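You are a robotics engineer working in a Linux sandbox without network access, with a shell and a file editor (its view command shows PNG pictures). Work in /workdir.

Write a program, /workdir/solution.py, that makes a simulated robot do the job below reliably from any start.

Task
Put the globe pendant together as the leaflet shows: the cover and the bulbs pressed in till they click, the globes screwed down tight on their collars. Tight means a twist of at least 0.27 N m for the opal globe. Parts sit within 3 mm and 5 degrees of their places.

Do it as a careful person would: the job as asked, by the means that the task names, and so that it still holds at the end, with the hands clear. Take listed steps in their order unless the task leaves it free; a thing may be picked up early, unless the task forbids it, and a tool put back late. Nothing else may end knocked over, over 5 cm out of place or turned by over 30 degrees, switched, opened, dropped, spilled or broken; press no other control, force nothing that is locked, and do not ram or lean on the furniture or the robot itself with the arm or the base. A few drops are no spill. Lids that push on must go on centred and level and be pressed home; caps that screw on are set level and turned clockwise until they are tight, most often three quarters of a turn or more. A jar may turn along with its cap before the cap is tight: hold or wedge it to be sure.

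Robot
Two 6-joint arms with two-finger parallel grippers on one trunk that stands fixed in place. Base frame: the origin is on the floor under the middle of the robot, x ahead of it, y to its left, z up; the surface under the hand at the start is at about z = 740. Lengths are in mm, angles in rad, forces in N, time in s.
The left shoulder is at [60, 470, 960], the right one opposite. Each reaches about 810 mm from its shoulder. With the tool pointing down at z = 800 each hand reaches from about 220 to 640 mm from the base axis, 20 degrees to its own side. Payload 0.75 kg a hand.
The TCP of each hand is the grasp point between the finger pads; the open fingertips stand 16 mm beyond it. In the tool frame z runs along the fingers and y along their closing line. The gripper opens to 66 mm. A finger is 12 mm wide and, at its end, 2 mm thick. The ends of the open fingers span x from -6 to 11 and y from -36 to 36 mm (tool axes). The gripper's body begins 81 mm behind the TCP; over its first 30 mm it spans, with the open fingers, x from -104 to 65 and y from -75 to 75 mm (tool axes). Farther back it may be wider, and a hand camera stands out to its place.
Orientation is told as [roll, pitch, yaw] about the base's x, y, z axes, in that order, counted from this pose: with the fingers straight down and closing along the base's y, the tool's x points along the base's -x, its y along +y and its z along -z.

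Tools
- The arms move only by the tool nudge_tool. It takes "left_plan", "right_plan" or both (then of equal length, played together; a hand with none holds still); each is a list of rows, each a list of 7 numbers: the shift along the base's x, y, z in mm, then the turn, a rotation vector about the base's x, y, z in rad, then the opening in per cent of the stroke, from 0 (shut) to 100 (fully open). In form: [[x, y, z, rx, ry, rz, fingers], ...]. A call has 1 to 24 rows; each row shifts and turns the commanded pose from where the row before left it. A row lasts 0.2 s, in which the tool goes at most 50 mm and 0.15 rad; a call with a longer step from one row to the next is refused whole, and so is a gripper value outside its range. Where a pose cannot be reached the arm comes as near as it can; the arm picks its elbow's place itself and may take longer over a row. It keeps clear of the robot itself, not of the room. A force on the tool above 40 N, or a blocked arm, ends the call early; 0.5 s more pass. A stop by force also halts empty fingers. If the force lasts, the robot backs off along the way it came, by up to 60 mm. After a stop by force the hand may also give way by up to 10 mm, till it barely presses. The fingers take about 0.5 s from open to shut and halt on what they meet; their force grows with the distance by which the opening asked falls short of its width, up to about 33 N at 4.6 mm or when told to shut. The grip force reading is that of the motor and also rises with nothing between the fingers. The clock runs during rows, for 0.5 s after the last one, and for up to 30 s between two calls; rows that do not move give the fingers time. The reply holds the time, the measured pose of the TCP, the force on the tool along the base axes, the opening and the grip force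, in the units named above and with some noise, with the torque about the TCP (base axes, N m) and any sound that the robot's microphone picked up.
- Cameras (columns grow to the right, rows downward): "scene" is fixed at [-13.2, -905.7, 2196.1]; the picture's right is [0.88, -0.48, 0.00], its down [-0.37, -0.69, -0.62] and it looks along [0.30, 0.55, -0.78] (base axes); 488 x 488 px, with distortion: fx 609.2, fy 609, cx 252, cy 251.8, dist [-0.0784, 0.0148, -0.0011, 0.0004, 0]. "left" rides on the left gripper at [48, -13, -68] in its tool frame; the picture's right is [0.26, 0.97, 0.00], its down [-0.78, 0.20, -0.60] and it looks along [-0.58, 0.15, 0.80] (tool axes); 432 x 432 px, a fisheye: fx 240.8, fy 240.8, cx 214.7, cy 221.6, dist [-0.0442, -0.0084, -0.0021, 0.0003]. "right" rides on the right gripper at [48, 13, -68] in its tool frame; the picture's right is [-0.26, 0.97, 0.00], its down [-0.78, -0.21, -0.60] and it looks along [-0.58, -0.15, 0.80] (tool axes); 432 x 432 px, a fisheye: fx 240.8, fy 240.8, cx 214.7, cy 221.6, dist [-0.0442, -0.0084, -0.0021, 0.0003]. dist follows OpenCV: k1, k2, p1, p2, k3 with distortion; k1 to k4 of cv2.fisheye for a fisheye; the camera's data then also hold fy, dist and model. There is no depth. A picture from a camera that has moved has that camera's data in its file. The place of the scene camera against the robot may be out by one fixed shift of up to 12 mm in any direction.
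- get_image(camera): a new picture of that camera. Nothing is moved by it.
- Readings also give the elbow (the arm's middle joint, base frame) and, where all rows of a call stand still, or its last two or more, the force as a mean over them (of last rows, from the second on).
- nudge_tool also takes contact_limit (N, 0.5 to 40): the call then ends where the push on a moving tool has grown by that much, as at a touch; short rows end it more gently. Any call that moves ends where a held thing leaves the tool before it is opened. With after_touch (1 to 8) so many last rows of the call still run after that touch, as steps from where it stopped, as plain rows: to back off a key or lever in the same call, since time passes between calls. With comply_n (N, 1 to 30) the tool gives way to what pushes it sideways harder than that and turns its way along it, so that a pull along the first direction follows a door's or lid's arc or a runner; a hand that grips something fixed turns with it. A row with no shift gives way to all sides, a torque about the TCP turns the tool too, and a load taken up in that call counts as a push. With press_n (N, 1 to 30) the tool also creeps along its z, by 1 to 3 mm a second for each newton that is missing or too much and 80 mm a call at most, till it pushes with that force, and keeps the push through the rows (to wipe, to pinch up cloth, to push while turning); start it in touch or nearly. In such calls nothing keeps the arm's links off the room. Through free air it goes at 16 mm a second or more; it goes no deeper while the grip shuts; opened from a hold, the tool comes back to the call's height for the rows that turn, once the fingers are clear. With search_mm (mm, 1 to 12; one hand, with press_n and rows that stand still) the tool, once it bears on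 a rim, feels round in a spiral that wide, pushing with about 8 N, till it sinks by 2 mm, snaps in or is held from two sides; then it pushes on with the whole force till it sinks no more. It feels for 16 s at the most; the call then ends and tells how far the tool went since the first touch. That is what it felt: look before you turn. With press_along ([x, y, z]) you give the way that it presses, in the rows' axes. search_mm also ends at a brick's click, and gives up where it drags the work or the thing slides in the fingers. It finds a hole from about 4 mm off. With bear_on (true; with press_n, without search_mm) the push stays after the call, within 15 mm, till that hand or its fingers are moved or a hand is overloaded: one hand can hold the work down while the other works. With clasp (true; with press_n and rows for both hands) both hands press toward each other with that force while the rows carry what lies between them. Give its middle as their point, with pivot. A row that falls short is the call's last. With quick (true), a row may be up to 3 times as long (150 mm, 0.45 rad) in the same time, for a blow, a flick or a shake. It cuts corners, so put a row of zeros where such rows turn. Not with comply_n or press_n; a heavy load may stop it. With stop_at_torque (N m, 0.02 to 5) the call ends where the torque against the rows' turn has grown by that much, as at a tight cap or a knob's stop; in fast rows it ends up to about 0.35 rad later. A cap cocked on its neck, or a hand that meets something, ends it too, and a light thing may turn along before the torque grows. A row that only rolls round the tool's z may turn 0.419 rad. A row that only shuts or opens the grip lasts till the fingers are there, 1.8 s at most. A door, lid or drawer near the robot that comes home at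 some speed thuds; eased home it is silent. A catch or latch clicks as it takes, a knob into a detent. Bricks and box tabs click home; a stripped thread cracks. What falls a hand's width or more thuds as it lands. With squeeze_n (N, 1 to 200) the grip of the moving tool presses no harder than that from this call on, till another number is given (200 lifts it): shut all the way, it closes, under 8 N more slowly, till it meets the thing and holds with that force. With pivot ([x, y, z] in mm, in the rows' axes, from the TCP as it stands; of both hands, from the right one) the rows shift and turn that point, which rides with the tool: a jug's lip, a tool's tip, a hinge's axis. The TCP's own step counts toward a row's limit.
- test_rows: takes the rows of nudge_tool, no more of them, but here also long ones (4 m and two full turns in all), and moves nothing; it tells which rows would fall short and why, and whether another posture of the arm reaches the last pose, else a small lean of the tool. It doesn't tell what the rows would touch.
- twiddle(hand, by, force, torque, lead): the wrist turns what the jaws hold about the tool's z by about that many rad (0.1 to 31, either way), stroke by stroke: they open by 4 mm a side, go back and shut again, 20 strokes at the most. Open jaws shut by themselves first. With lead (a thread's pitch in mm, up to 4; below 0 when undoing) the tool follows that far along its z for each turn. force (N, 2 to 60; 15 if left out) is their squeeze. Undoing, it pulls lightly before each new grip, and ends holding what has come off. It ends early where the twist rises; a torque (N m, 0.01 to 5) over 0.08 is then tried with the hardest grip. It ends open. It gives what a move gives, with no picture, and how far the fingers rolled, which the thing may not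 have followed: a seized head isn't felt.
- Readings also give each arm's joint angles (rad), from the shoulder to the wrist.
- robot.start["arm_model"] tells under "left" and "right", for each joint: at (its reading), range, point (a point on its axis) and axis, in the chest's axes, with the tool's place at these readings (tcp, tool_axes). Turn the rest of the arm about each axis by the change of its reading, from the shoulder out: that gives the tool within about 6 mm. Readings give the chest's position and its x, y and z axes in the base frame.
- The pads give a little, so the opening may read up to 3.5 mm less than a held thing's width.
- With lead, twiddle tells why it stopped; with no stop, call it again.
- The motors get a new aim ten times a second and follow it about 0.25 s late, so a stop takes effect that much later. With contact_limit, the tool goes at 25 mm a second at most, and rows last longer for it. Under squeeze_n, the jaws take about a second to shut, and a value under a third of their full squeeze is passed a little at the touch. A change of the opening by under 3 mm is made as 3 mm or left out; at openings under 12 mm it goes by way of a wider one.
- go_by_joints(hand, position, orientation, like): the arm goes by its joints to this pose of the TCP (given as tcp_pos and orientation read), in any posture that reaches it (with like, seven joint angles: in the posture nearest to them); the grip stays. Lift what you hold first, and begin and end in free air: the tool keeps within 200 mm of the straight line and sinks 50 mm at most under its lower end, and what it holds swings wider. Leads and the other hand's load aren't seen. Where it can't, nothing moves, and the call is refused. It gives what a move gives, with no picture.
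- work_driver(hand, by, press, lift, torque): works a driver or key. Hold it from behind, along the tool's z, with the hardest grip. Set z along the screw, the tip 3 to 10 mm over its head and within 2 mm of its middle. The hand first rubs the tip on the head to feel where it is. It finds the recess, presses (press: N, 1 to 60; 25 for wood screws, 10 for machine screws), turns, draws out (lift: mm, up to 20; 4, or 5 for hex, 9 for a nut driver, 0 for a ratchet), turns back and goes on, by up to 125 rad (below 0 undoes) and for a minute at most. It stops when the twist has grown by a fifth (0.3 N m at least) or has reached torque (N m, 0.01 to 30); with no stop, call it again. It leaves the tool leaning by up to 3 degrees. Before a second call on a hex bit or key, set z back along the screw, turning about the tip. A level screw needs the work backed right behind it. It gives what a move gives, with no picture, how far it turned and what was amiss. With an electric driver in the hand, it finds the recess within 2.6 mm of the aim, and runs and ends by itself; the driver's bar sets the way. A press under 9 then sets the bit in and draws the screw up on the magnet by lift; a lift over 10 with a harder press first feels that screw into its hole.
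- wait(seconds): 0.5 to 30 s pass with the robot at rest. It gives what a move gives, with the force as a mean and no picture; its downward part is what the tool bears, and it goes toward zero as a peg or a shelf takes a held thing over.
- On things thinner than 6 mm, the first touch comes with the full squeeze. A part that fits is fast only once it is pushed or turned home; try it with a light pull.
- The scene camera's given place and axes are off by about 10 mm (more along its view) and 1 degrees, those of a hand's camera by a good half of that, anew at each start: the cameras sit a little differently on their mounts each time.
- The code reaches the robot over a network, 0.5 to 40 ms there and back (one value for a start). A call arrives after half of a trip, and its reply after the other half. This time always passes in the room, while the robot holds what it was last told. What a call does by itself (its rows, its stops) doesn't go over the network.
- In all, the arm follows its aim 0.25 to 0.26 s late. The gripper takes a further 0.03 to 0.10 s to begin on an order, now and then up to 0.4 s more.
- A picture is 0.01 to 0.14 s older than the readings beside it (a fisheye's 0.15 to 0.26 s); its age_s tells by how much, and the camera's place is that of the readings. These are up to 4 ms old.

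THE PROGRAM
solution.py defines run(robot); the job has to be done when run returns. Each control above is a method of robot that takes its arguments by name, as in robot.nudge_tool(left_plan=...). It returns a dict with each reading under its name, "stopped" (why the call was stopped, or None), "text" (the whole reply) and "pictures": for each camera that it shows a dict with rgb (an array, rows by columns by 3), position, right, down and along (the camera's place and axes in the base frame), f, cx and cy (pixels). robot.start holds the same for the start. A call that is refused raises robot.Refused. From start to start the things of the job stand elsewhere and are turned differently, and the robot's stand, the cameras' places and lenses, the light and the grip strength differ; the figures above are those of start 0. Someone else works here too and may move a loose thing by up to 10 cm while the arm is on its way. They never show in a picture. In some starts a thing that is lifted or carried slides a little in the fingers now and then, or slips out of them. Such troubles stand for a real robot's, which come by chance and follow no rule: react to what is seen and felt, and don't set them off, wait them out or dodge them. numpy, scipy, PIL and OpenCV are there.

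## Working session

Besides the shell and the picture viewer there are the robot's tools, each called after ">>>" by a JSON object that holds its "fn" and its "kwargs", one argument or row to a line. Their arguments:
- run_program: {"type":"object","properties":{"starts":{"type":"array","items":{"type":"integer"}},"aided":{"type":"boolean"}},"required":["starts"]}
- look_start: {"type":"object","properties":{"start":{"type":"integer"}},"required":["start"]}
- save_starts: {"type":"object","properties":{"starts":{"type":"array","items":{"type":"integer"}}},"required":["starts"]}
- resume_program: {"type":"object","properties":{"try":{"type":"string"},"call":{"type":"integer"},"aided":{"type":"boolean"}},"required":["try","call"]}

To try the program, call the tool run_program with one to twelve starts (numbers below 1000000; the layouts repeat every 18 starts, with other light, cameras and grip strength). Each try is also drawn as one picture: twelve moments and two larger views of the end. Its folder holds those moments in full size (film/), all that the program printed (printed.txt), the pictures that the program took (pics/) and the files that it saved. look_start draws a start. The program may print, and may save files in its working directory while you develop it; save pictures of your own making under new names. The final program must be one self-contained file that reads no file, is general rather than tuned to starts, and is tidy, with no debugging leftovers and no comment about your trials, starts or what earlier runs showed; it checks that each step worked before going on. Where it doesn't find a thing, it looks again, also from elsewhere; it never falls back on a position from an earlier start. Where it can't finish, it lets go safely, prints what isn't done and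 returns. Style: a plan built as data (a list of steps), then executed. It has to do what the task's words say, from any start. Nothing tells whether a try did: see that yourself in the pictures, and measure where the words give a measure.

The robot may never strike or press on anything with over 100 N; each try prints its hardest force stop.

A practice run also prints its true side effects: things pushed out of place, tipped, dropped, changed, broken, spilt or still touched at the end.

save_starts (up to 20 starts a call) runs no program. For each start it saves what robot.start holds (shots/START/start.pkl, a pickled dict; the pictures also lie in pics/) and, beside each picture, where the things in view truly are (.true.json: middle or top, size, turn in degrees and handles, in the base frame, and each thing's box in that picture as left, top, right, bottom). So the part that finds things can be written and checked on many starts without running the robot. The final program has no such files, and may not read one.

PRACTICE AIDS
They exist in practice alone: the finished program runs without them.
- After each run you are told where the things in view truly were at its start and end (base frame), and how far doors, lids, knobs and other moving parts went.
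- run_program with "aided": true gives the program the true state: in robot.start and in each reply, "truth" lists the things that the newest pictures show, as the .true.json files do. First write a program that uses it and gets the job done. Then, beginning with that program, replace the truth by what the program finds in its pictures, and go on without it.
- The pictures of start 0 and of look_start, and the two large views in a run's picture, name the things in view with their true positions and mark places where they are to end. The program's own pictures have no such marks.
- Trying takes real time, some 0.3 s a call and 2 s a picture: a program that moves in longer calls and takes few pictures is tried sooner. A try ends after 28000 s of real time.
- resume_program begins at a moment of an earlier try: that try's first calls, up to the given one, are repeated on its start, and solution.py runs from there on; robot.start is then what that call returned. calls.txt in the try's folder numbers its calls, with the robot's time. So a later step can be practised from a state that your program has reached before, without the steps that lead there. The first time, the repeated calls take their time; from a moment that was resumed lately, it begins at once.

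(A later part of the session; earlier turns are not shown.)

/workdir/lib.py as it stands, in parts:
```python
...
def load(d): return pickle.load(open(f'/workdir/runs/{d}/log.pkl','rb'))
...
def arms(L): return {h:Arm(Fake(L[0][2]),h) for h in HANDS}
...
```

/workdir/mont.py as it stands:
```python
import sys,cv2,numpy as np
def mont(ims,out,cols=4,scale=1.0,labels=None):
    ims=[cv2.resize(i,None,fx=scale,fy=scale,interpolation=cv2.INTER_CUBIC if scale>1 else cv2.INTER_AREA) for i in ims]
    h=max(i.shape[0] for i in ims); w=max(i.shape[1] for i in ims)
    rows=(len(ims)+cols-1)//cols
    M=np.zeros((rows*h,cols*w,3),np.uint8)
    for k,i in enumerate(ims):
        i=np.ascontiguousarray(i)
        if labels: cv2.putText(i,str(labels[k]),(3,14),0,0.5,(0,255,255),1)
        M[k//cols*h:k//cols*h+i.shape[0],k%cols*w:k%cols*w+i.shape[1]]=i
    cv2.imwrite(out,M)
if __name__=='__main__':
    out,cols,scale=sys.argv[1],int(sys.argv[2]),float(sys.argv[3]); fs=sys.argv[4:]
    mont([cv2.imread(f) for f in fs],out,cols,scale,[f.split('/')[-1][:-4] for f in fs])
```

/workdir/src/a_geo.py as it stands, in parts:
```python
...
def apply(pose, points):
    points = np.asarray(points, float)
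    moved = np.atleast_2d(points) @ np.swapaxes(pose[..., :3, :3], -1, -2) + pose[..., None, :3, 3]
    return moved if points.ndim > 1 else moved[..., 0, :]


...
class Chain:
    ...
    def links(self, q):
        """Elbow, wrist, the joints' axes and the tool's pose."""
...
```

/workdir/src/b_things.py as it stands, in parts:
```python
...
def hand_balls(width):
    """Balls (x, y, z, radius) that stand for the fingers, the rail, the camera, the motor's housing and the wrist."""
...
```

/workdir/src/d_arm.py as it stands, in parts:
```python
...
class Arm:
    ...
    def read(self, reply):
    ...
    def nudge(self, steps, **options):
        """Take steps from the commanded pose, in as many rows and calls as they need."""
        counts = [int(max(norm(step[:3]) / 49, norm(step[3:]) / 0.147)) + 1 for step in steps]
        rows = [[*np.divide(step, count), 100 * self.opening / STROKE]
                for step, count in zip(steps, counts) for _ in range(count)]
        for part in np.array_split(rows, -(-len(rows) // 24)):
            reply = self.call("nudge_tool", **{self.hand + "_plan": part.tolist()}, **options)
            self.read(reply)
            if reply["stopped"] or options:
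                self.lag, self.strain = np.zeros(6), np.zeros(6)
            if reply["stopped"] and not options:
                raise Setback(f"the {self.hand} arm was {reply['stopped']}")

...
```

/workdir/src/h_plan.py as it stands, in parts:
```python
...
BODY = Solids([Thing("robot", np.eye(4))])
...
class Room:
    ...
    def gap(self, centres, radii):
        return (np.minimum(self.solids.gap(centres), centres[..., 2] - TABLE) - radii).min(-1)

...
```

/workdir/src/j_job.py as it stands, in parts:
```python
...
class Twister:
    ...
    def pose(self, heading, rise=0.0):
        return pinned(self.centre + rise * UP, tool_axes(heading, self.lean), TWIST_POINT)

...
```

>>> {"fn": "run_program", "kwargs": {
  "starts": [30,33,18,29,25],
  "aided": true
}}

```text
start 30: the program ran to its end; ended at 1989 s after 1606 calls; force stops 0; side effects: none; picture: runs/023_start30/film.png
truly, at the start (base frame, mm): pendant canopy middle [572.0, -7.0, 803.0], turned -103.0 degrees; brass collar middle [321.0, 85.0, 744.0], turned -114.0 degrees; brass collar middle [308.0, 306.0, 744.0], turned 53.0 degrees; brass collar middle [423.0, 142.0, 744.0], turned 175.0 degrees; brass collar middle [383.0, -158.0, 744.0], turned 75.0 degrees; terminal cover middle [297.0, -275.0, 750.0], turned 175.0 degrees; capsule bulb middle [411.0, -152.0, 761.0], turned 26.0 degrees; opal globe middle [480.0, 451.0, 772.0], turned -174.0 degrees; capsule bulb middle [394.0, -251.0, 761.0], turned -4.0 degrees; opal globe middle [572.0, 378.0, 786.0], turned -114.0 degrees; capsule bulb middle [564.0, -398.0, 761.0], turned -38.0 degrees; opal globe middle [322.0, 98.0, 781.0], turned -80.0 degrees; capsule bulb middle [522.0, -444.0, 761.0], turned -60.0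 degrees; opal globe middle [425.0, -5.0, 772.0], turned -178.0 degrees; globe holder middle [495.0, 310.0, 752.0], turned -90.0 degrees; bulb holder middle [490.0, -320.0, 750.0], turned -90.0 degrees
truly, at the end (base frame, mm): pendant canopy middle [561.0, -4.0, 803.0], turned -102.0 degrees; brass collar middle [574.0, 56.0, 854.0], turned 58.0 degrees; brass collar middle [593.0, 144.0, 819.0], turned -155.0 degrees; brass collar middle [549.0, -62.0, 854.0], turned -94.0 degrees; brass collar middle [531.0, -151.0, 819.0], turned 88.0 degrees; terminal cover middle [561.0, -4.0, 766.0], turned -101.0 degrees; opal globe middle [592.0, 143.0, 856.0], turned -63.0 degrees; opal globe middle [574.0, 55.0, 891.0], turned -46.0 degrees; opal globe middle [531.0, -151.0, 856.0], turned -169.0 degrees; opal globe middle [549.0, -63.0, 891.0], turned 119.0 degrees; globe holder middle [495.0, 310.0, 752.0], turned -90.0 degrees; bulb holder middle [490.0, -320.0, 750.0], turned -90.0 degrees
Globe 1 is tight, at a twist of 0.55 N m.
Globe 2 is tight, at a twist of 0.57 N m.
Globe 3 is tight, at a twist of 0.52 N m.
Globe 4 is tight, at a twist of 0.67 N m.
The pendant is put together.
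real 2795 s, cpu 72 s, 1606 calls, 164 pics (218 s)

start 33: the program ran to its end; ended at 2070 s after 1742 calls; force stops 0; side effects: none; picture: runs/023_start33/film.png
truly, at the start (base frame, mm): pendant canopy middle [608.0, -117.0, 803.0], turned -85.0 degrees; brass collar middle [398.0, 228.0, 744.0], turned -67.0 degrees; brass collar middle [484.0, -131.0, 744.0], turned 121.0 degrees; brass collar middle [370.0, -170.0, 744.0], turned 104.0 degrees; brass collar middle [690.0, -466.0, 744.0], turned -40.0 degrees; terminal cover middle [347.0, -297.0, 750.0], turned -91.0 degrees; capsule bulb middle [462.0, -434.0, 761.0], turned -63.0 degrees; opal globe middle [562.0, 462.0, 768.0], turned 169.0 degrees; capsule bulb middle [369.0, -208.0, 761.0], turned 65.0 degrees; opal globe middle [670.0, 352.0, 772.0], turned 173.0 degrees; capsule bulb middle [673.0, -430.0, 761.0], turned 91.0 degrees; opal globe middle [725.0, 221.0, 772.0], turned -169.0 degrees; capsule bulb middle [433.0, -185.0, 761.0], turned -124.0 degrees; opal globe middle [420.0, 133.0, 772.0], turned 108.0 degrees; globe holder middle [595.0, 210.0, 752.0], turned -90.0 degrees; bulb holder middle [590.0, -420.0, 750.0], turned -90.0 degrees
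truly, at the end (base frame, mm): pendant canopy middle [596.0, -118.0, 803.0], turned -85.0 degrees; brass collar middle [584.0, 32.0, 819.0], turned 66.0 degrees; brass collar middle [592.0, -57.0, 854.0], turned -178.0 degrees; brass collar middle [602.0, -177.0, 854.0], turned -176.0 degrees; brass collar middle [609.0, -267.0, 819.0], turned 28.0 degrees; terminal cover middle [596.0, -118.0, 766.0], turned -85.0 degrees; opal globe middle [601.0, -177.0, 891.0], turned -71.0 degrees; opal globe middle [584.0, 32.0, 856.0], turned 67.0 degrees; opal globe middle [591.0, -58.0, 891.0], turned 136.0 degrees; opal globe middle [609.0, -267.0, 856.0], turned 37.0 degrees; bulb holder middle [590.0, -420.0, 750.0], turned -90.0 degrees; globe holder middle [595.0, 210.0, 752.0], turned -90.0 degrees
Globe 1 is tight, at a twist of 0.50 N m.
Globe 2 is tight, at a twist of 0.75 N m.
Globe 3 is tight, at a twist of 0.70 N m.
Globe 4 is tight, at a twist of 0.85 N m.
The pendant is put together.
real 2960 s, cpu 63 s, 1742 calls, 174 pics (239 s)

start 18: the program ran to its end; ended at 3632 s after 2665 calls; force stops 0; side effects: none; picture: runs/023_start18/film.png
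truly, at the start (base frame, mm): pendant canopy middle [545.0, 8.0, 803.0], turned -93.0 degrees; brass collar middle [305.0, 156.0, 744.0], turned 113.0 degrees; brass collar middle [373.0, 60.0, 744.0], turned -79.0 degrees; brass collar middle [397.0, -59.0, 744.0], turned 50.0 degrees; brass collar middle [642.0, 98.0, 744.0], turned 86.0 degrees; terminal cover middle [707.0, -176.0, 750.0], turned 0.0 degrees; capsule bulb middle [336.0, 37.0, 747.0], turned -40.0 degrees; opal globe middle [568.0, 627.0, 765.0], turned -7.0 degrees; capsule bulb middle [682.0, -120.0, 761.0], turned 102.0 degrees; opal globe middle [383.0, 133.0, 772.0], turned -173.0 degrees; capsule bulb middle [445.0, -321.0, 761.0], turned 23.0 degrees; opal globe middle [687.0, 413.0, 772.0], turned -137.0 degrees; capsule bulb middle [487.0, -282.0, 761.0], turned 174.0 degrees; opal globe middle [272.0, 396.0, 768.0], turned 23.0 degrees; bulb holder middle [540.0, -320.0, 750.0], turned -90.0 degrees; globe holder middle [536.0, 348.0, 752.0], turned -112.0 degrees
truly, at the end (base frame, mm): pendant canopy middle [494.0, 5.0, 803.0], turned -91.0 degrees; brass collar middle [498.0, 155.0, 819.0], turned 54.0 degrees; brass collar middle [492.0, -55.0, 854.0], turned -104.0 degrees; brass collar middle [491.0, -145.0, 819.0], turned 40.0 degrees; brass collar middle [496.0, 66.0, 854.0], turned 37.0 degrees; terminal cover middle [494.0, 5.0, 766.0], turned -91.0 degrees; opal globe middle [496.0, 65.0, 891.0], turned 65.0 degrees; opal globe middle [490.0, -145.0, 856.0], turned 11.0 degrees; opal globe middle [498.0, 155.0, 856.0], turned -180.0 degrees; opal globe middle [493.0, -55.0, 891.0], turned -65.0 degrees; globe holder middle [536.0, 348.0, 752.0], turned -112.0 degrees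; bulb holder middle [540.0, -320.0, 750.0], turned -90.0 degrees
While trying to press bulb 2 in: the bulb did not go in.
While trying to press bulb 2 in: things round a bulb have moved.
While trying to press bulb 3 in: things round a bulb have moved.
While trying to press bulb 3 in: things round a bulb have moved.
While trying to press bulb 4 in: things round a bulb have moved.
Globe 1 is tight, at a twist of 0.61 N m.
Globe 2 is tight, at a twist of 0.64 N m.
Globe 3 is tight, at a twist of 0.57 N m.
Globe 4 is tight, at a twist of 0.61 N m.
The pendant is put together.
real 4532 s, cpu 196 s, 2665 calls, 391 pics (536 s)

start 29: the program ran to its end; ended at 926 s after 678 calls; force stops 0; side effects: none; picture: runs/023_start29/film.png
truly, at the start (base frame, mm): pendant canopy middle [562.0, 104.0, 803.0], turned -82.0 degrees; brass collar middle [443.0, 249.0, 744.0], turned -36.0 degrees; brass collar middle [431.0, -39.0, 744.0], turned 68.0 degrees; brass collar middle [318.0, 370.0, 744.0], turned -134.0 degrees; brass collar middle [615.0, -188.0, 744.0], turned -117.0 degrees; terminal cover middle [308.0, 118.0, 750.0], turned -98.0 degrees; capsule bulb middle [387.0, -192.0, 761.0], turned 110.0 degrees; opal globe middle [498.0, 458.0, 786.0], turned -66.0 degrees; capsule bulb middle [336.0, -60.0, 761.0], turned -15.0 degrees; opal globe middle [378.0, 151.0, 772.0], turned 0.0 degrees; capsule bulb middle [404.0, -284.0, 761.0], turned -39.0 degrees; opal globe middle [329.0, 247.0, 772.0], turned 94.0 degrees; capsule bulb middle [494.0, -329.0, 761.0], turned -90.0 degrees; opal globe middle [633.0, 468.0, 772.0], turned 9.0 degrees; globe holder middle [495.0, 418.0, 752.0], turned -90.0 degrees; bulb holder middle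 [490.0, -220.0, 750.0], turned -90.0 degrees
truly, at the end (base frame, mm): pendant canopy middle [562.0, 104.0, 803.0], turned -82.0 degrees; brass collar middle [443.0, 249.0, 744.0], turned -36.0 degrees; brass collar middle [431.0, -39.0, 744.0], turned 68.0 degrees; brass collar middle [318.0, 370.0, 744.0], turned -134.0 degrees; brass collar middle [615.0, -188.0, 744.0], turned -117.0 degrees; terminal cover middle [308.0, 118.0, 750.0], turned -98.0 degrees; capsule bulb middle [387.0, -192.0, 761.0], turned 110.0 degrees; opal globe middle [498.0, 458.0, 786.0], turned -66.0 degrees; capsule bulb middle [336.0, -60.0, 761.0], turned -15.0 degrees; opal globe middle [378.0, 151.0, 772.0], turned 0.0 degrees; capsule bulb middle [404.0, -284.0, 761.0], turned -39.0 degrees; opal globe middle [329.0, 247.0, 772.0], turned 94.0 degrees; capsule bulb middle [494.0, -329.0, 761.0], turned -90.0 degrees; opal globe middle [633.0, 468.0, 772.0], turned 9.0 degrees; bulb holder middle [490.0, -220.0, 750.0], turned -90.0 degrees; globe holder middle [495.0, 418.0, 752.0], turned -90.0 degrees
While trying to press the cover on: the fingers did not get round the cover.
While trying to press the cover on: the fingers did not get round the cover.
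While trying to press the cover on: the fingers did not get round the cover.
While trying to press the cover on: the fingers did not get round the cover.
While trying to press the cover on: the fingers did not get round the cover.
DEV STOP the fingers did not get round the cover 631 STEP press the cover on
real 1047 s, cpu 114 s, 678 calls, 132 pics (183 s)

start 25: the program ran to its end; ended at 2609 s after 1963 calls; force stops 0; side effects: none; picture: runs/023_start25/film.png
truly, at the start (base frame, mm): pendant canopy middle [514.0, -39.0, 803.0], turned -89.0 degrees; brass collar middle [329.0, 184.0, 744.0], turned 5.0 degrees; brass collar middle [615.0, 43.0, 744.0], turned -165.0 degrees; brass collar middle [316.0, -246.0, 744.0], turned 150.0 degrees; brass collar middle [615.0, -347.0, 744.0], turned 36.0 degrees; terminal cover middle [677.0, -241.0, 750.0], turned 34.0 degrees; capsule bulb middle [508.0, -522.0, 761.0], turned -45.0 degrees; opal globe middle [353.0, 259.0, 772.0], turned -130.0 degrees; capsule bulb middle [445.0, -257.0, 761.0], turned 109.0 degrees; opal globe middle [464.0, 395.0, 772.0], turned -8.0 degrees; capsule bulb middle [427.0, -68.0, 761.0], turned -5.0 degrees; opal globe middle [339.0, 13.0, 772.0], turned 16.0 degrees; capsule bulb middle [603.0, -185.0, 761.0], turned -45.0 degrees; opal globe middle [614.0, 323.0, 772.0], turned -83.0 degrees; bulb holder middle [490.0, -370.0, 750.0], turned -90.0 degrees; globe holder middle [495.0, 260.0, 752.0], turned -90.0 degrees
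truly, at the end (base frame, mm): pendant canopy middle [509.0, -38.0, 803.0], turned -89.0 degrees; brass collar middle [505.0, 112.0, 819.0], turned -67.0 degrees; brass collar middle [512.0, -188.0, 819.0], turned 69.0 degrees; brass collar middle [507.0, 22.0, 854.0], turned 17.0 degrees; brass collar middle [511.0, -98.0, 854.0], turned 67.0 degrees; terminal cover middle [509.0, -38.0, 766.0], turned 91.0 degrees; opal globe middle [510.0, -98.0, 891.0], turned -23.0 degrees; opal globe middle [505.0, 112.0, 856.0], turned 88.0 degrees; opal globe middle [512.0, -188.0, 856.0], turned -65.0 degrees; opal globe middle [507.0, 22.0, 891.0], turned -102.0 degrees; bulb holder middle [490.0, -370.0, 750.0], turned -90.0 degrees; globe holder middle [495.0, 260.0, 752.0], turned -90.0 degrees
While trying to press the cover on: things round a cover have moved.
While trying to press the cover on: things round a cover have moved.
While trying to press the cover on: things round a bulb have moved.
While trying to press the cover on: the fingers did not get round the cover.
Globe 1 is tight, at a twist of 0.67 N m.
Globe 2 is tight, at a twist of 0.71 N m.
Globe 3 is tight, at a twist of 0.61 N m.
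Globe 4 is tight, at a twist of 0.78 N m.
The pendant is put together.
real 3504 s, cpu 144 s, 1963 calls, 271 pics (374 s)
```

```bash
cd /workdir; cat tn.sh tn2.sh; grep -v "^    " runs/023_start29/notes.txt | head -90 | cut -c1-170
```

```text
#!/bin/bash
# tn.sh 019_1 from to
f=runs/${1/_/_start}/notes.txt
grep -v "^    " $f | awk -v a=${2:-0} -v b=${3:-99999} '$1>=a && $1<=b' | grep -v "lower\|   turn\|spot \|push\| held\|canopy \[\|bundle\|  pull" | sed 's/array//g; s/  */ /g' | cut -c1-${W:-150}
#!/bin/bash
grep -v "^    " runs/${1/_/_start}/notes.txt | awk -v a=$2 -v b=$3 '$1>=a && $1<=b' | sed 's/array//g; s/  */ /g' | cut -c1-${W:-140}
1 STEP find the parts
64 bundle 40 1.52
64 bundle 40 1.52
64 bundle 72 1.63
64 bundle 72 1.64
64 SURVEY 
64 STEP press the cover on
64 PICK left cover [310.6 118.3 750. ] cost 8.30 lean 50->50 open 53.00
68 spot cover [ 2.  -0.3 -1.9] 0.64 0.80 0.93
72 spot cover [ 0.2  0.  -0.3] 0.54 1.00 0.73
73    lower [  1.   -1.4 -18.1] [-1.4  5.   4. ] 4.0
74    lower [  0.4   0.5 -18.1] [-1.7  5.8  3.5] 0.3
75    lower [ -0.3   0.2 -14.4] [-2.3  4.7  4. ] 4.0
76    lower [ -0.5   0.2 -11.6] [-2.8  5.2  3.4] 4.0
77    lower [-0.2 -0.1 -6.9] [-2.2  4.8  3.9] 4.0
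78    lower [-0.3  0.1 -6.9] [-1.2  4.4  3.9] 4.0
79    lower [-0.3  0.3 -6.9] [-1.3  5.2  3.5] 4.0
80    lower [-0.5  0.6 -7. ] [-1.9  4.2  3.9] 4.0
81    lower [-0.5  0.7 -7. ] [-1.7  4.5  3.8] 4.0
82    lower [-0.5  0.9 -7. ] [-0.9  4.4  2.6] 4.0
83    lower [-0.5  1.  -7. ] [-1.2  4.3  1.9] 4.0
84    lower [-0.6  1.1 -7. ] [-2.   4.1  3.6] 4.0
85    lower [-0.5  1.2 -7.2] [-1.2  2.3  3.5] 4.0
86    lower [-0.5  1.3 -7.2] [-1.   3.   2.3] 4.0
87    lower [-0.5  1.4 -7.2] [-2.3  2.4  3.5] 4.0
88    lower [-0.6  1.5 -7.2] [-0.6  2.7  4. ] 4.0
89    lower [-0.6  1.6 -7.2] [-1.2  2.8  2.1] 4.0
90    lower [-0.6  1.7 -7.2] [-1.5  2.5  2.6] 4.0
91    lower [-0.8  1.7 -7.1] [-0.7  2.6  2.1] 4.0
92    lower [-0.8  1.7 -7. ] [0.  1.3 1.3] 4.0
93    lower [-0.8  1.8 -7. ] [0.  1.9 2.7] 4.0
94    lower [-0.8  1.8 -7. ] [-0.4  1.6  1.8] 4.0
95    lower [-0.8  1.9 -7. ] [-2.   1.9  2.4] 4.0
96    lower [-0.9  1.9 -7. ] [-1.4  1.8  2. ] 4.0
97    lower [-0.9  2.  -7. ] [0.  1.7 1.9] 4.0
98    lower [-0.9  2.  -6.9] [-0.6  1.   2.2] 4.0
99    lower [-0.9  2.1 -6.9] [-0.5  1.2  1.8] 4.0
100    lower [-0.9  2.1 -6.9] [-1.2  1.2  1.8] 4.0
101    lower [-0.9  2.1 -6.9] [-0.6  2.   2.3] 4.0
102    lower [-0.9  2.2 -6.9] [-0.7  1.3  1.1] 4.0
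103    lower [-0.9  2.2 -6.8] [-0.3  1.7  2. ] 4.0
104    lower [-0.9  2.2 -6.8] [-0.5  0.8  2.2] 4.0
105    lower [-0.9  2.2 -6.8] [-0.3  1.6  0.9] 4.0
106    lower [-0.7  2.3 -7. ] [0.1 1.  2.5] 4.0
107    lower [-0.7  2.3 -6.9] [-0.7  1.1  2.5] 4.0
108    lower [-0.7  2.3 -6.9] [0.2 1.3 2.3] 4.0
109    lower [-0.7  2.3 -6.9] [-0.2  1.5  0.8] 4.0
110    lower [-0.7  2.3 -6.9] [0.7 0.2 1.2] 4.0
111    lower [-0.7  2.3 -6.8] [-0.3  1.2  0.7] 4.0
112    lower [-0.7  2.3 -6.8] [-0.3  0.5  1.3] 4.0
112 SETBACK the fingers did not get round the cover
177 SURVEY 
177 STEP press the cover on
177 PICK left cover [310.5 119.1 750. ] cost 8.57 lean 50->50 open 53.00
181 spot cover [ 2.3 -0.9 -1.8] 0.64 0.80 0.93
185 spot cover [-0.  -0.  -0.4] 0.58 1.00 0.79
186    lower [ -0.5  -0.1 -20.5] [-1.   4.8  3.9] 4.0
187    lower [ -0.1  -0.4 -16.5] [-0.7  4.1  2.7] 4.0
188    lower [  0.1  -1.3 -12.5] [-1.1  4.6  4.3] 4.0
189    lower [-0.1 -0.6 -9. ] [-2.5  4.6  4.3] 4.0
190    lower [-0.2 -0.1 -8.8] [-1.3  5.3  3.4] 4.0
191    lower [-0.  -0.  -8.8] [-0.8  4.8  2.8] 4.0
192    lower [-0.1  0.2 -8.8] [-1.   4.4  4.3] 4.0
193    lower [-0.1  0.3 -8.8] [-1.3  4.7  3.6] 4.0
194    lower [-0.1  0.5 -8.8] [-0.7  2.9  2.8] 4.0
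195    lower [-0.2  0.6 -8.8] [-1.2  3.4  4. ] 4.0
196    lower [-0.2  0.7 -8.8] [-1.3  3.4  3.4] 4.0
197    lower [-0.2  0.9 -8.8] [-1.1  3.3  3. ] 4.0
198    lower [-0.2  1.  -8.8] [-0.9  3.   3.5] 4.0
199    lower [-0.2  1.1 -8.8] [-0.9  2.9  2.5] 4.0
200    lower [-0.2  1.3 -9. ] [-0.7  2.5  2.5] 4.0
201    lower [-0.2  1.4 -9. ] [-0.1  2.8  2.8] 4.0
202    lower [-0.2  1.5 -8.9] [0.  1.8 1.5] 4.0
203    lower [-0.2  1.6 -8.9] [0.3 2.3 3.3] 4.0
204    lower [-0.2  1.6 -8.9] [0.7 2.4 1.6] 4.0
205    lower [-0.2  1.7 -8.9] [0.4 2.5 2.7] 4.0
206    lower [-0.1  1.8 -8.8] [-1.2  2.   2.1] 4.0
207    lower [-0.1  1.8 -8.8] [-0.3  1.8  2.7] 4.0
208    lower [-0.2  2.  -8.7] [-0.9  2.2  2.8] 4.0
209    lower [-0.2  2.  -8.7] [-0.8  2.1  2.7] 4.0
210    lower [-0.2  2.1 -8.6] [0.4 1.9 2.6] 4.0
211    lower [-0.2  2.1 -8.6] [-0.3  1.5  1.5] 4.0
212    lower [-0.2  2.2 -8.6] [-0.4  1.5  1.6] 4.0
213    lower [-0.2  2.2 -8.6] [-0.2  0.6  2.2] 4.0
214    lower [-0.2  2.2 -8.5] [-0.3  0.8  2.8] 4.0
215    lower [-0.1  2.3 -8.5] [-0.6  1.1  2.4] 4.0
216    lower [-0.1  2.3 -8.5] [0.  0.9 1.7] 4.0
217    lower [-0.1  2.3 -8.4] [-0.3  1.   2.1] 4.0
218    lower [-0.1  2.4 -8.4] [0.  1.6 3.2] 4.0
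219    lower [-0.1  2.4 -8.4] [0.7 0.8 0.7] 4.0
```

```bash
cd /workdir && cat lib.py; python3 -c "
from lib import *
L=load('023_start29')
for j in (76,77,78,79,100): print(j,L[j][1],L[j][2]['text'][:1500] if j in(78,) else [l for l in L[j][2]['text'].split('\n') if not l.startswith(('right','chest','truth'))][:12],'\n')
"
```

```text
import pickle,sys,glob,time,json,os
EVENTS=[]
def note(*a): pass
def mark(*a): pass
def true(*a): return ''
for _f in sorted(glob.glob('/workdir/src/[a-y]_*.py')):
    exec(compile(open(_f).read(),_f,'exec'))
from mont import mont
np.set_printoptions(precision=1,suppress=True,linewidth=180)
KIND={'pendant canopy':'canopy','globe holder':'globe holder','brass collar':'collar','bulb holder':'bulb holder','opal globe':'globe','terminal cover':'cover','capsule bulb':'bulb'}
def load(d): return pickle.load(open(f'/workdir/runs/{d}/log.pkl','rb'))
def events(d): return pickle.load(open(f'/workdir/runs/{d}/events.pkl','rb'))
def pics(L):
    for i,(n,kw,r,_) in enumerate(L):
        if 'clock' in r: last=r
        if n=='get_image': yield i,kw['camera'],r['pictures'][kw['camera']],last
def truths(L):
    T={}
    for n,kw,r,_ in L:
        for t in r.get('truth',[]): T[(t['name'],tuple(t['centre']))]=t
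    return list(T.values())
class Fake:
    class Refused(Exception): pass
    def __init__(s,start): s.start=start
def arms(L): return {h:Arm(Fake(L[0][2]),h) for h in HANDS}
def views(L,A,sel=None):
    out=[]
    for i,h,p,last in pics(L):
        if sel is not None and i not in sel: continue
        A[h].read(last); v=View(p,A[h]); v.i=i; v.truth=last.get('truth'); out.append(v)
    return out
def draw(view,fits,z=3,crop=None,size=None,mask=False):
    im=view.rgb[...,::-1].copy()
    if mask: im[view.clear<.5,2]//=2; im[view.clear<.5,2]+=90
    im=cv2.resize(im,None,fx=z,fy=z,interpolation=cv2.INTER_CUBIC)
    allp=[]
    for f in fits:
        o=0
        for v,a in zip(f.views,f.marks):
            if v is view:
                allp.append(a)
                for k,p in enumerate(a):
                    c=[(255,0,255),(0,0,255),(0,200,0)][f.state[o+k]]
                    cv2.circle(im,tuple(np.round(((p+.5)*z-.5)*4).astype(int)),6,c,-1,cv2.LINE_AA,2)
            o+=len(a)
    if crop and allp:
        P=np.clip(np.concatenate(allp),0,431); c=(P.min(0)+P.max(0))/2; r=(P.max(0)-P.min(0)).max()/2+crop
        im=cv2.getRectSubPix(im,(int(2*r*z),)*2,tuple(map(float,c*z)))
    if size: im=cv2.resize(im,(size,size),interpolation=cv2.INTER_AREA)
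    return im
def align(P,Q):
    P,Q=np.array(P),np.array(Q); a,b=P[:,:2]-P[:,:2].mean(0),Q[:,:2]-Q[:,:2].mean(0)
    th=np.arctan2((a[:,0]*b[:,1]-a[:,1]*b[:,0]).sum(),(a*b).sum()); R=rot(2,th)
    return frame(np.r_[(Q.mean(0)-R@P.mean(0))[:2],0],R)
def tnear(TR,kind,p): return min([t for t in TR if KIND.get(t['name'])==kind],key=lambda t:norm(np.array(t['centre'][:2])-p[:2]))
def surveyed(s):
    L=load(f'008_start{s}'); A=arms(L)
    for a,e in zip(A.values(),pickle.load(open(f'/workdir/runs/008_start{s}/err.pkl','rb'))): a.errors=e
    return list(A.values()),views(L,A),truths(L)
def world(s):
    TH,bare=pickle.load(open(f'/workdir/runs/008_start{s}/world.pkl','rb')); W=World(); TH=[Thing(*t) for t in TH]
    W.canopy,W.holders,W.loose,W.bare=TH[0],TH[1:3],TH[3:],bare; return W
def moved(d):
    L=load(d); seen={}
    for i,(n,kw,r,_) in enumerate(L):
        for t in r.get('truth') or []:
            if KIND.get(t['name']) in FOOT and all(norm(np.subtract(t['centre'],c))>4 for c in seen.get(t['name'],[])):
                seen.setdefault(t['name'],[]).append(t['centre'])
                if i>70: print(i,n,t['name'],t['centre'],t['tilt'],[(e[2].get('left_tcp_pos'),e[2].get('right_tcp_pos')) for e in L[i-1:i+1]])
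def replay(d):
    L=load(d); E=events(d); A=arms(L); w=[e for e in E if e[0]=='world'][0]
    for a,e in zip(A.values(),w[2]): a.errors=e
    W=World(); TH=[Thing(*t) for t in w[3]]; W.canopy=TH[0]; W.holders=[t for t in TH if 'holder' in t.kind]; W.loose=[t for t in TH if t.kind in FOOT]; W.bare=w[4]
    return L,E,A,W
def crop(v,p,mm,size):
    r=v.focal[0]*mm/norm(p-v.eye); c=v.project(p); M=np.array([[2*r/size,0,c[0]-r],[0,2*r/size,c[1]-r]])
    return cv2.warpAffine(v.rgb[...,::-1].copy(),M,(size,size),flags=cv2.INTER_CUBIC|cv2.WARP_INVERSE_MAP)
def replay(d,call=0):
    L=load(d); E=events(d); A=arms(L); ws=[e for e in E if e[0]=='world']; w=([e for e in ws if e[1]<=call] or ws[:1])[-1]
    for a,e in zip(A.values(),w[2]): a.errors=e
    W=World(); TH=[Thing(*t) for t in w[3]]; W.canopy=TH[0]; W.holders=[t for t in TH if 'holder' in t.kind]; W.fitted=dict.fromkeys(w[5],0) if len(w)>5 else {}
    W.loose=[t for t in TH[:len(TH)-len(W.fitted)] if t.kind in FOOT]; W.bare=w[4]
    return L,E,A,W
def at(run,c):
    L,E,A,W=replay(run,c); v=views(L,A,[c-1])[0]
    cs=[e for e in E if e[0]=='canopy' and e[1]<=c-1]
    if cs:
        e=cs[-1]; v.things=[Thing(*t) for t in e[4]]; v.canopy=e[3]
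    hs=[e for e in E if e[0]=='held' and e[1]==c-1]
    if hs: v.held=Thing(hs[0][2],hs[0][3]); v.newheld=hs[0][4]
    return v,W
def grid(ims,n):
    ims=ims+[ims[0]*0]*(-len(ims)%n); cv2.imwrite('v/a.png',np.vstack([np.hstack(ims[i:i+n]) for i in range(0,len(ims),n)]))
76 {'left_plan': [[-0.2749169294631073, 0.09500406252615387, -4.0, 0.0, 0.0, 0.0, 80.3030303030303]]} ['clock: 134.3', 'left_tcp_pos: [307.5, 125.9, 766.8]', 'left_orientation: [-0.061, -0.833, -0.026]', 'left_force: [-2.2, 4.8, 3.9]', 'left_moment: [0.0, 0.02, 0.07]', 'left_width: 53.0', 'left_finger_force: 0.1', 'left_joint angles: [1.274, 0.599, 0.0, 2.114, -1.55, 0.747, 2.599]', 'left_elbow: [124.1, 260.9, 1174.0]', "left joints allow a turn about the tool's z of: [1.745, -0.349]"] 

77 {'left_plan': [[-0.14353455767525333, -0.061416774931068285, -4.0, 0.0, 0.0, 0.0, 80.3030303030303]]} ['clock: 135.0', 'left_tcp_pos: [307.6, 125.7, 766.8]', 'left_orientation: [-0.061, -0.833, -0.026]', 'left_force: [-1.2, 4.4, 3.9]', 'left_moment: [0.0, 0.0, 0.04]', 'left_width: 53.0', 'left_finger_force: 0.0', 'left_joint angles: [1.274, 0.6, 0.0, 2.114, -1.552, 0.747, 2.601]', 'left_elbow: [124.1, 260.9, 1174.0]', "left hand out of reach, approached as far as the arm can: row 1 (row 1: the arm would meet the robot's body; short by 4.0 mm and 0.0 rad)", "left joints allow a turn about the tool's z of: [1.745, -0.349]"] 

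78 {'left_plan': [[-0.20418740185940268, 0.05740091041102945, -4.0, 0.0, 0.0, 0.0, 80.3030303030303]]} clock: 135.7
left_tcp_pos: [307.6, 125.5, 766.8]
left_orientation: [-0.061, -0.833, -0.026]
left_force: [-1.3, 5.2, 3.5]
left_moment: [-0.01, 0.02, 0.01]
left_width: 53.0
left_finger_force: 0.1
left_joint angles: [1.274, 0.6, 0.0, 2.112, -1.552, 0.747, 2.601]
left_elbow: [124.1, 260.9, 1174.0]
left hand out of reach, approached as far as the arm can: row 1 (row 1: the arm would meet the robot's body; short by 4.0 mm and 0.0 rad)
right_tcp_pos: [299.5, -425.8, 965.0]
right_orientation: [-0.042, 0.161, -0.908]
right_force: [-1.8, 0.4, -0.7]
right_moment: [-0.04, -0.12, 0.01]
right_width: 66.0
right_finger_force: 0.0
right_joint angles: [0.091, -0.244, 0.0, 2.168, 0.115, 1.344, 0.96]
right_elbow: [44.8, -470.9, 1265.0]
left joints allow a turn about the tool's z of: [1.745, -0.349]
chest position: [0.1, 0.0, 960.0]
chest axes: [[1.0, 0.0, 0.0], [0.0, 1.0, 0.0], [0.0, 0.0, 1.0]] 

79 {'left_plan': [[-0.20428535010392085, 0.1765730432136602, -4.0, 0.0, 0.0, 0.0, 80.3030303030303]]} ['clock: 136.5', 'left_tcp_pos: [307.8, 125.2, 766.9]', 'left_orientation: [-0.063, -0.833, -0.026]', 'left_force: [-1.9, 4.2, 3.9]', 'left_moment: [-0.01, -0.01, 0.05]', 'left_width: 53.0', 'left_finger_force: 0.1', 'left_joint angles: [1.274, 0.6, 0.0, 2.112, -1.552, 0.747, 2.601]', 'left_elbow: [124.1, 260.9, 1174.0]', "left hand out of reach, approached as far as the arm can: row 1 (row 1: the arm would meet the robot's body; short by 4.0 mm and 0.0 rad)", "left joints allow a turn about the tool's z of: [1.745, -0.349]"] 

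100 {'left_plan': [[-0.5634639275474221, 1.2695491610480745, -4.0, 0.0, 0.0, 0.0, 80.3030303030303]]} ['clock: 151.8', 'left_tcp_pos: [308.2, 123.7, 766.8]', 'left_orientation: [-0.065, -0.834, -0.024]', 'left_force: [-0.6, 2.0, 2.3]', 'left_moment: [-0.01, -0.02, 0.01]', 'left_width: 53.0', 'left_finger_force: 0.0', 'left_joint angles: [1.274, 0.602, 0.0, 2.107, -1.552, 0.747, 2.601]', 'left_elbow: [124.0, 260.1, 1173.0]', "left joints allow a turn about the tool's z of: [0.0, -0.349]"] 
```

```bash
cd /workdir && cat > tw.py <<'EOF'
from lib import *
import re,gc
out=[]
for d in sorted(glob.glob('runs/0[12]*_start*')):
    if not os.path.exists(d+'/log.pkl'): continue
    try: L=load(d[5:])
    except Exception as e: continue
    A=arms(L); last=-9; rows=[]
    for j,(n,kw,r,_) in enumerate(L):
        if n!='nudge_tool' or 'text' not in r: continue
        h='left' if 'left_plan' in kw else 'right'; a=A[h]
        m=[l for l in r['text'].split('\n') if 'out of reach' in l]
        if r[h+'_tcp_pos'][0]>460 and not m: continue
        a.read(r); b=hand_balls(round(a.width)); g=BODY.gap(apply(a.chain.pose(a.q),b[:,:3]))-b[:,3]
        rows.append((g.min(),j,h,b[g.argmin()],bool(m)))
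        out.append((d[5:],j,h,a.q,a.chain.pose(a.q),a.chain.links(a.q)[:2],m[0] if m else ''))
        if m:
            if j>last+1: print(d[5:],j,h,r[h+'_tcp_pos'],np.degrees(r[h+'_orientation']).round(),'gap %.1f'%g.min(),b[g.argmin()],m[0][m[0].index('('):][:90])
            last=j
    ok=sorted([x for x in rows if not x[4]],key=lambda x:x[0])[:1]
    if ok and ok[0][0]<25: print('   OK',d[5:],ok)
    del L; gc.collect()
pickle.dump(out,open('body.pkl','wb'))
EOF
timeout 550 python3 tw.py | cut -c1-230 | tail -70
```

```text
   OK 012_start2 [(np.float64(6.743865966796875), 89, 'right', array([ 25.5,  52.5, -42. ,   0. ]), False)]
016_start2 463 right [335.3, -115.5, 828.5] [  -1.  -50. -102.] gap 32.0 [   0.    0. -125.   38.] (row 4: joint 5 at its end (1 is at the shoulder); short by 12.0 mm and 0.0 rad)
   OK 016_start2 [(np.float64(6.6749420166015625), 92, 'right', array([ 25.5,  52.5, -42. ,   0. ]), False)]
   OK 016_start3 [(np.float64(15.174005508422852), 964, 'left', array([ 53.,  13., -76.,  15.]), False)]
   OK 018_start7 [(np.float64(7.38824462890625), 112, 'right', array([-27. ,  53.5, -53. ,   0. ]), False)]
019_start0 1669 left [484.9, 58.7, 901.9] [  -1.  -25. -128.] gap 32.0 [   0.    0. -125.   38.] (row 1: the arm is stretched; short by 5.0 mm and 0.017 rad)
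   OK 019_start0 [(np.float64(14.636154174804688), 633, 'right', array([ 53., -13., -76.,  15.]), False)]
019_start1 1721 right [243.1, 63.9, 760.5] [  0. -15.  97.] gap 8.8 [-27.   55.5 -53.    0. ] (row 1: the arm would meet the robot's body; short by 3.0 mm and 0.0 rad)
019_start1 1733 right [243.8, 64.9, 760.3] [  0. -15.  96.] gap 9.5 [-27.   55.5 -53.    0. ] (row 1: the arm would meet the robot's body; short by 3.0 mm and 0.0 rad)
   OK 019_start1 [(np.float64(6.6214599609375), 877, 'left', array([ 25.5, -53. , -42. ,   0. ]), False)]
   OK 019_start12 [(np.float64(10.845881462097168), 419, 'left', array([ 25.5, -62. , -42. ,   0. ]), False)]
   OK 019_start2 [(np.float64(13.505050659179688), 113, 'left', array([   0.,    0., -125.,   38.]), False)]
   OK 019_start5 [(np.float64(17.53753089904785), 90, 'left', array([ 22., -65., -91.,  13.]), False)]
   OK 020_start10 [(np.float64(7.129915237426758), 261, 'right', array([ 53.,  13., -76.,  15.]), False)]
   OK 020_start13 [(np.float64(9.651412963867188), 90, 'left', array([-27., -60., -53.,   0.]), False)]
020_start4 1044 left [567.0, -117.2, 950.6] [ 35. -55. -91.] gap 32.0 [   0.    0. -125.   38.] (row 1: joint 2 at its end (1 is at the shoulder); short by 4.0 mm and 0.0 rad)
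020_start4 1047 left [570.6, -115.6, 945.5] [ 35. -55. -91.] gap 32.0 [   0.    0. -125.   38.] (row 1: joint 2 at its end (1 is at the shoulder); short by 5.0 mm and 0.0 rad)
   OK 020_start4 [(np.float64(16.393741607666016), 109, 'right', array([   0.,    0., -160.,   38.]), False)]
020_start6 129 right [593.1, -40.9, 777.7] [ -8. -62.   5.] gap 32.0 [   0.    0. -125.   38.] (row 2: joint 2 at its end (1 is at the shoulder); short by 0.0 mm and 0.0 rad)
020_start6 133 right [593.0, -41.1, 776.6] [ -8. -61.   5.] gap 32.0 [   0.    0. -125.   38.] (row 1: joint 2 at its end (1 is at the shoulder); short by 4.0 mm and 0.0 rad)
020_start6 135 right [593.0, -41.8, 776.7] [ -6. -61.   4.] gap 32.0 [   0.    0. -125.   38.] (row 3: joint 2 at its end (1 is at the shoulder); short by 5.0 mm and 0.0 rad)
020_start6 137 right [592.8, -42.2, 775.7] [ -6. -61.   5.] gap 32.0 [   0.    0. -125.   38.] (row 2: joint 2 at its end (1 is at the shoulder); short by 6.0 mm and 0.0 rad)
020_start6 1304 left [318.6, -1.7, 825.5] [ 19. -52.  17.] gap 32.0 [   0.    0. -125.   38.] (row 6: joint 2 at its end (1 is at the shoulder); short by 3.0 mm and 0.017 rad)
020_start6 1314 left [330.3, 8.6, 794.9] [ 19. -53.  18.] gap 32.0 [   0.    0. -125.   38.] (row 1: joint 2 at its end (1 is at the shoulder); short by 5.0 mm and 0.0 rad)
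020_start6 1316 left [329.7, 10.4, 786.3] [ 19. -52.  17.] gap 32.0 [   0.    0. -125.   38.] (row 1: joint 2 at its end (1 is at the shoulder); short by 5.0 mm and 0.0 rad)
020_start6 1318 left [329.6, 11.0, 784.0] [ 19. -52.  17.] gap 32.0 [   0.    0. -125.   38.] (row 1: joint 2 at its end (1 is at the shoulder); short by 6.0 mm and 0.0 rad)
020_start6 1320 left [330.0, 11.1, 780.1] [ 18. -52.  18.] gap 32.0 [   0.    0. -125.   38.] (row 1: joint 2 at its end (1 is at the shoulder); short by 6.0 mm and 0.0 rad)
020_start6 1322 left [330.0, 10.7, 779.7] [ 18. -52.  18.] gap 32.0 [   0.    0. -125.   38.] (row 1: joint 2 at its end (1 is at the shoulder); short by 6.0 mm and 0.0 rad)
020_start6 1324 left [329.9, 11.7, 775.7] [ 19. -52.  17.] gap 32.0 [   0.    0. -125.   38.] (row 1: joint 2 at its end (1 is at the shoulder); short by 6.0 mm and 0.0 rad)
   OK 020_start6 [(np.float64(9.728988647460938), 166, 'right', array([-27.,  58., -53.,   0.]), False)]
   OK 020_start8 [(np.float64(11.8514404296875), 78, 'left', array([ 22., -65., -91.,  13.]), False)]
020_start9 965 right [477.8, -33.5, 867.6] [ -1. -19. -33.] gap 32.0 [   0.    0. -125.   38.] (row 1: joint 2 at its end (1 is at the shoulder); short by 7.0 mm and 0.017 rad)
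   OK 020_start9 [(np.float64(2.9525299072265625), 1695, 'left', array([ -2. , -35. ,  15.7,   0. ]), False)]
   OK 021_start14 [(np.float64(23.794677734375), 112, 'right', array([ 25.5,  44.5, -42. ,   0. ]), False)]
   OK 021_start2 [(np.float64(10.024662017822266), 162, 'right', array([ 21. ,  40.5, -32. ,   0. ]), False)]
   OK 021_start3 [(np.float64(9.049954414367676), 592, 'left', array([-19. ,  40.5, -32. ,   0. ]), False)]
022_start19 135 left [565.0, 6.6, 773.1] [ -5. -47.   6.] gap 32.0 [   0.    0. -125.   38.] (row 3: joint 2 at its end (1 is at the shoulder); short by 5.0 mm and 0.017 rad)
022_start19 140 left [564.4, 7.7, 772.5] [ -5. -47.   6.] gap 32.0 [   0.    0. -125.   38.] (row 1: joint 2 at its end (1 is at the shoulder); short by 3.0 mm and 0.0 rad)
   OK 022_start19 [(np.float64(18.838760375976562), 1162, 'right', array([ 53., -13., -76.,  15.]), False)]
   OK 022_start22 [(np.float64(14.04248046875), 165, 'right', array([-27.,  55., -53.,   0.]), False)]
022_start23 791 left [319.3, -37.1, 770.7] [ -1. -53.   1.] gap 11.2 [   0.    0. -125.   38.] (row 1: the arm would meet the robot's body; short by 4.0 mm and 0.0 rad)
022_start23 816 left [319.1, -38.2, 769.5] [ -1. -53.   1.] gap 10.3 [   0.    0. -125.   38.] (row 1: the arm would meet the robot's body; short by 3.0 mm and 0.0 rad)
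022_start23 818 left [319.0, -38.2, 769.4] [ -1. -53.   1.] gap 10.2 [   0.    0. -125.   38.] (row 1: the arm would meet the robot's body; short by 3.0 mm and 0.0 rad)
022_start23 821 left [319.0, -38.2, 769.2] [ -1. -53.   1.] gap 10.1 [   0.    0. -125.   38.] (row 1: the arm would meet the robot's body; short by 3.0 mm and 0.0 rad)
022_start23 1525 right [327.9, -1.0, 807.3] [-22. -22. -16.] gap 32.0 [   0.    0. -125.   38.] (row 6: joint 2 at its end (1 is at the shoulder); short by 14.0 mm and 0.035 rad)
022_start23 1527 right [328.9, -2.8, 796.7] [-22. -22. -16.] gap 32.0 [   0.    0. -125.   38.] (row 1: joint 2 at its end (1 is at the shoulder); short by 7.0 mm and 0.0 rad)
022_start23 1532 right [332.8, -1.9, 789.9] [-21. -22. -15.] gap 32.0 [   0.    0. -125.   38.] (row 1: joint 2 at its end (1 is at the shoulder); short by 6.0 mm and 0.0 rad)
022_start23 1534 right [332.3, -1.6, 787.8] [-21. -22. -16.] gap 32.0 [   0.    0. -125.   38.] (row 1: joint 2 at its end (1 is at the shoulder); short by 6.0 mm and 0.0 rad)
022_start23 1536 right [332.9, -0.7, 783.6] [-21. -22. -16.] gap 32.0 [   0.    0. -125.   38.] (row 1: joint 2 at its end (1 is at the shoulder); short by 6.0 mm and 0.0 rad)
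022_start23 1539 right [333.3, -0.9, 776.0] [-21. -22. -16.] gap 32.0 [   0.    0. -125.   38.] (row 1: joint 2 at its end (1 is at the shoulder); short by 5.0 mm and 0.0 rad)
022_start23 1542 right [333.3, -0.5, 775.1] [-20. -22. -16.] gap 32.0 [   0.    0. -125.   38.] (row 1: joint 2 at its end (1 is at the shoulder); short by 5.0 mm and 0.0 rad)
022_start23 1547 right [334.3, 5.9, 799.5] [-19. -22. -16.] gap 32.0 [   0.    0. -125.   38.] (row 3: joint 2 at its end (1 is at the shoulder); short by 6.0 mm and 0.0 rad)
   OK 022_start23 [(np.float64(7.7923126220703125), 758, 'left', array([ 25.5, -62. , -42. ,   0. ]), False)]
   OK 022_start34 [(np.float64(11.610776901245117), 213, 'right', array([ -1.,  65., -91.,  13.]), False)]
023_start18 569 left [322.5, 7.0, 781.9] [ -5. -57.  13.] gap 13.7 [   0.    0. -125.   38.] (row 1: the arm would meet the robot's body; short by 4.0 mm and 0.0 rad)
023_start18 2447 left [328.8, -6.1, 781.7] [  -9.  -49. -147.] gap 32.0 [   0.    0. -125.   38.] (row 1: joint 2 at its end (1 is at the shoulder); short by 6.0 mm and 0.0 rad)
   OK 023_start18 [(np.float64(6.071136474609375), 1583, 'right', array([ 53., -13., -76.,  15.]), False)]
   OK 023_start25 [(np.float64(6.797487258911133), 164, 'right', array([ 53.,  13., -76.,  15.]), False)]
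023_start29 77 left [307.6, 125.7, 766.8] [ -3. -48.  -1.] gap 11.8 [   0.    0. -125.   38.] (row 1: the arm would meet the robot's body; short by 4.0 mm and 0.0 rad)
023_start29 101 left [308.2, 123.6, 766.8] [ -4. -48.  -1.] gap 12.1 [   0.    0. -125.   38.] (row 1: the arm would meet the robot's body; short by 4.0 mm and 0.0 rad)
023_start29 189 left [307.3, 125.9, 768.6] [ -3. -48.  -1.] gap 12.1 [   0.    0. -125.   38.] (row 1: the arm would meet the robot's body; short by 4.0 mm and 0.0 rad)
023_start29 305 left [308.5, 124.8, 766.3] [ -4. -48.  -2.] gap 11.6 [   0.    0. -125.   38.] (row 1: the arm would meet the robot's body; short by 4.0 mm and 0.0 rad)
023_start29 418 left [307.6, 126.1, 767.0] [ -4. -48.  -1.] gap 11.8 [   0.    0. -125.   38.] (row 1: the arm would meet the robot's body; short by 4.0 mm and 0.0 rad)
023_start29 432 left [307.9, 124.9, 766.5] [ -4. -48.  -1.] gap 11.6 [   0.    0. -125.   38.] (row 1: the arm would meet the robot's body; short by 4.0 mm and 0.0 rad)
023_start29 530 left [307.6, 126.3, 768.0] [ -3. -48.  -2.] gap 12.7 [   0.    0. -125.   38.] (row 1: the arm would meet the robot's body; short by 4.0 mm and 0.0 rad)
023_start29 643 left [306.7, 127.0, 768.7] [ -4. -48.  -1.] gap 12.2 [   0.    0. -125.   38.] (row 1: the arm would meet the robot's body; short by 4.0 mm and 0.0 rad)
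023_start29 665 left [307.0, 124.8, 768.5] [ -4. -48.  -1.] gap 12.1 [   0.    0. -125.   38.] (row 1: the arm would meet the robot's body; short by 4.0 mm and 0.0 rad)
   OK 023_start29 [(np.float64(11.435867309570312), 431, 'left', array([   0.,    0., -125.,   38.]), False)]
   OK 023_start30 [(np.float64(8.754196166992188), 324, 'left', array([ 25.5, -62. , -42. ,   0. ]), False)]
   OK 023_start33 [(np.float64(17.3011474609375), 114, 'right', array([   0.,    0., -160.,   38.]), False)]
```

```bash
cd /workdir && grep -n "SETBACK" runs/023_start18/notes.txt runs/023_start25/notes.txt; ./tn.sh 023_25 60 620
```

```text
runs/023_start18/notes.txt:307:561 SETBACK the bulb did not go in
runs/023_start18/notes.txt:397:756 SETBACK things round a bulb have moved
runs/023_start18/notes.txt:496:1002 SETBACK things round a bulb have moved
runs/023_start18/notes.txt:539:1143 SETBACK things round a bulb have moved
runs/023_start18/notes.txt:675:1480 SETBACK things round a bulb have moved
runs/023_start25/notes.txt:27:71 SETBACK things round a cover have moved
runs/023_start25/notes.txt:65:172 SETBACK things round a cover have moved
runs/023_start25/notes.txt:146:373 SETBACK things round a bulb have moved
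runs/023_start25/notes.txt:173:450 SETBACK the fingers did not get round the cover
64 SURVEY 
64 STEP press the cover on
64 PICK right cover [ 668.8 -248.6 763.2] cost 3.45 lean 25->28 open 52.00
71 SETBACK things round a cover have moved
136 SURVEY 
136 STEP press the cover on
136 PICK right cover [ 668. -249.4 762.8] cost 3.39 lean 20->21 open 52.00
153 gripped 34.80 [ 1. -0.6 1.8] TRUE [ 8.2 9.2 -11.2] y34 t0
172 SETBACK things round a cover have moved
237 SURVEY 
237 STEP press the cover on
237 PICK left cover [291.7 -80.9 750. ] cost 19.55 lean 10->10 open 62.00
254 gripped 44.40 [-0.7 0.2 3.7] TRUE [-2.3 2.7 0.1] y4 t0
273 PARKED cover [239.3 -29.2 749.8] TRUE [-2.3 1.2 0.2] y-85 t0
282 inspect globe [342.6 13.1 774. ] t1 y90 15.56 TRUE [-3.6 -0.1 0. ] y16 t0
282 PICK left globe [342.6 13.1 774. ] cost 4.09 lean -0->-0 open 66.00
302 gripped 56.10 [-0.1 -0.4 1.2] TRUE [-3.9 1.5 -0.9] y16 t0
322 PARKED globe [250.4 130.5 774. ] TRUE [-4.4 1.5 0. ] y26 t0
328 inspect bulb [430.9 -69. 761. ] t1 y-3 0.8416794 TRUE [-3.9 1. 0. ] y-5 t0
338 inspect bulb [431.7 -67.7 761. ] t1 y-4 1.0725718 TRUE [-4.7 -0.3 0. ] y-5 t0
338 PICK right bulb [431.7 -67.7 761. ] cost 5.29 lean -0->-0 open 31.00
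354 gripped 13.00 [ 0.9 0.8 -0.2] TRUE [-3.4 -0.3 0.6] y-5 t0
373 SETBACK things round a bulb have moved
437 SURVEY 
437 STEP press the cover on
437 PICK left cover [235.7 -33.7 750. ] cost 6.52 lean -0->0 open 47.00
450 SETBACK the fingers did not get round the cover
516 SURVEY 
516 STEP press the cover on
516 PICK right cover [241.6 -28. 750. ] cost 5.84 lean 50->50 open 62.00
533 gripped 44.70 [-0.5 -0.3 1.6] TRUE [-2.8 0.2 1.5] y-85 t0
557 HEARD snap
562 STEP bring the other parts within reach
562 stranded [('collar', ([618.5, 41.5, 744.5]), 4.4)]
562 PICK left collar [618.5 41.5 744.5] cost 5.97 lean 40->40 open 49.00
579 gripped 38.90 [0.3 0. 1.6] TRUE [-2.6 -0.3 0.6] y-167 t1
597 PARKED collar [329.8 -2.3 744.9] TRUE [-3.8 1.3 -0.9] y102 t0
597 stranded []
597 STEP set collar 1 on
597 PICK right collar [329.8 -2.3 744.9] cost 0.19 lean 15->15 open 58.00
613 gripped 39.20 [1.1 1.5 0.7] TRUE [-2.9 1. 1.4] y99 t0
```

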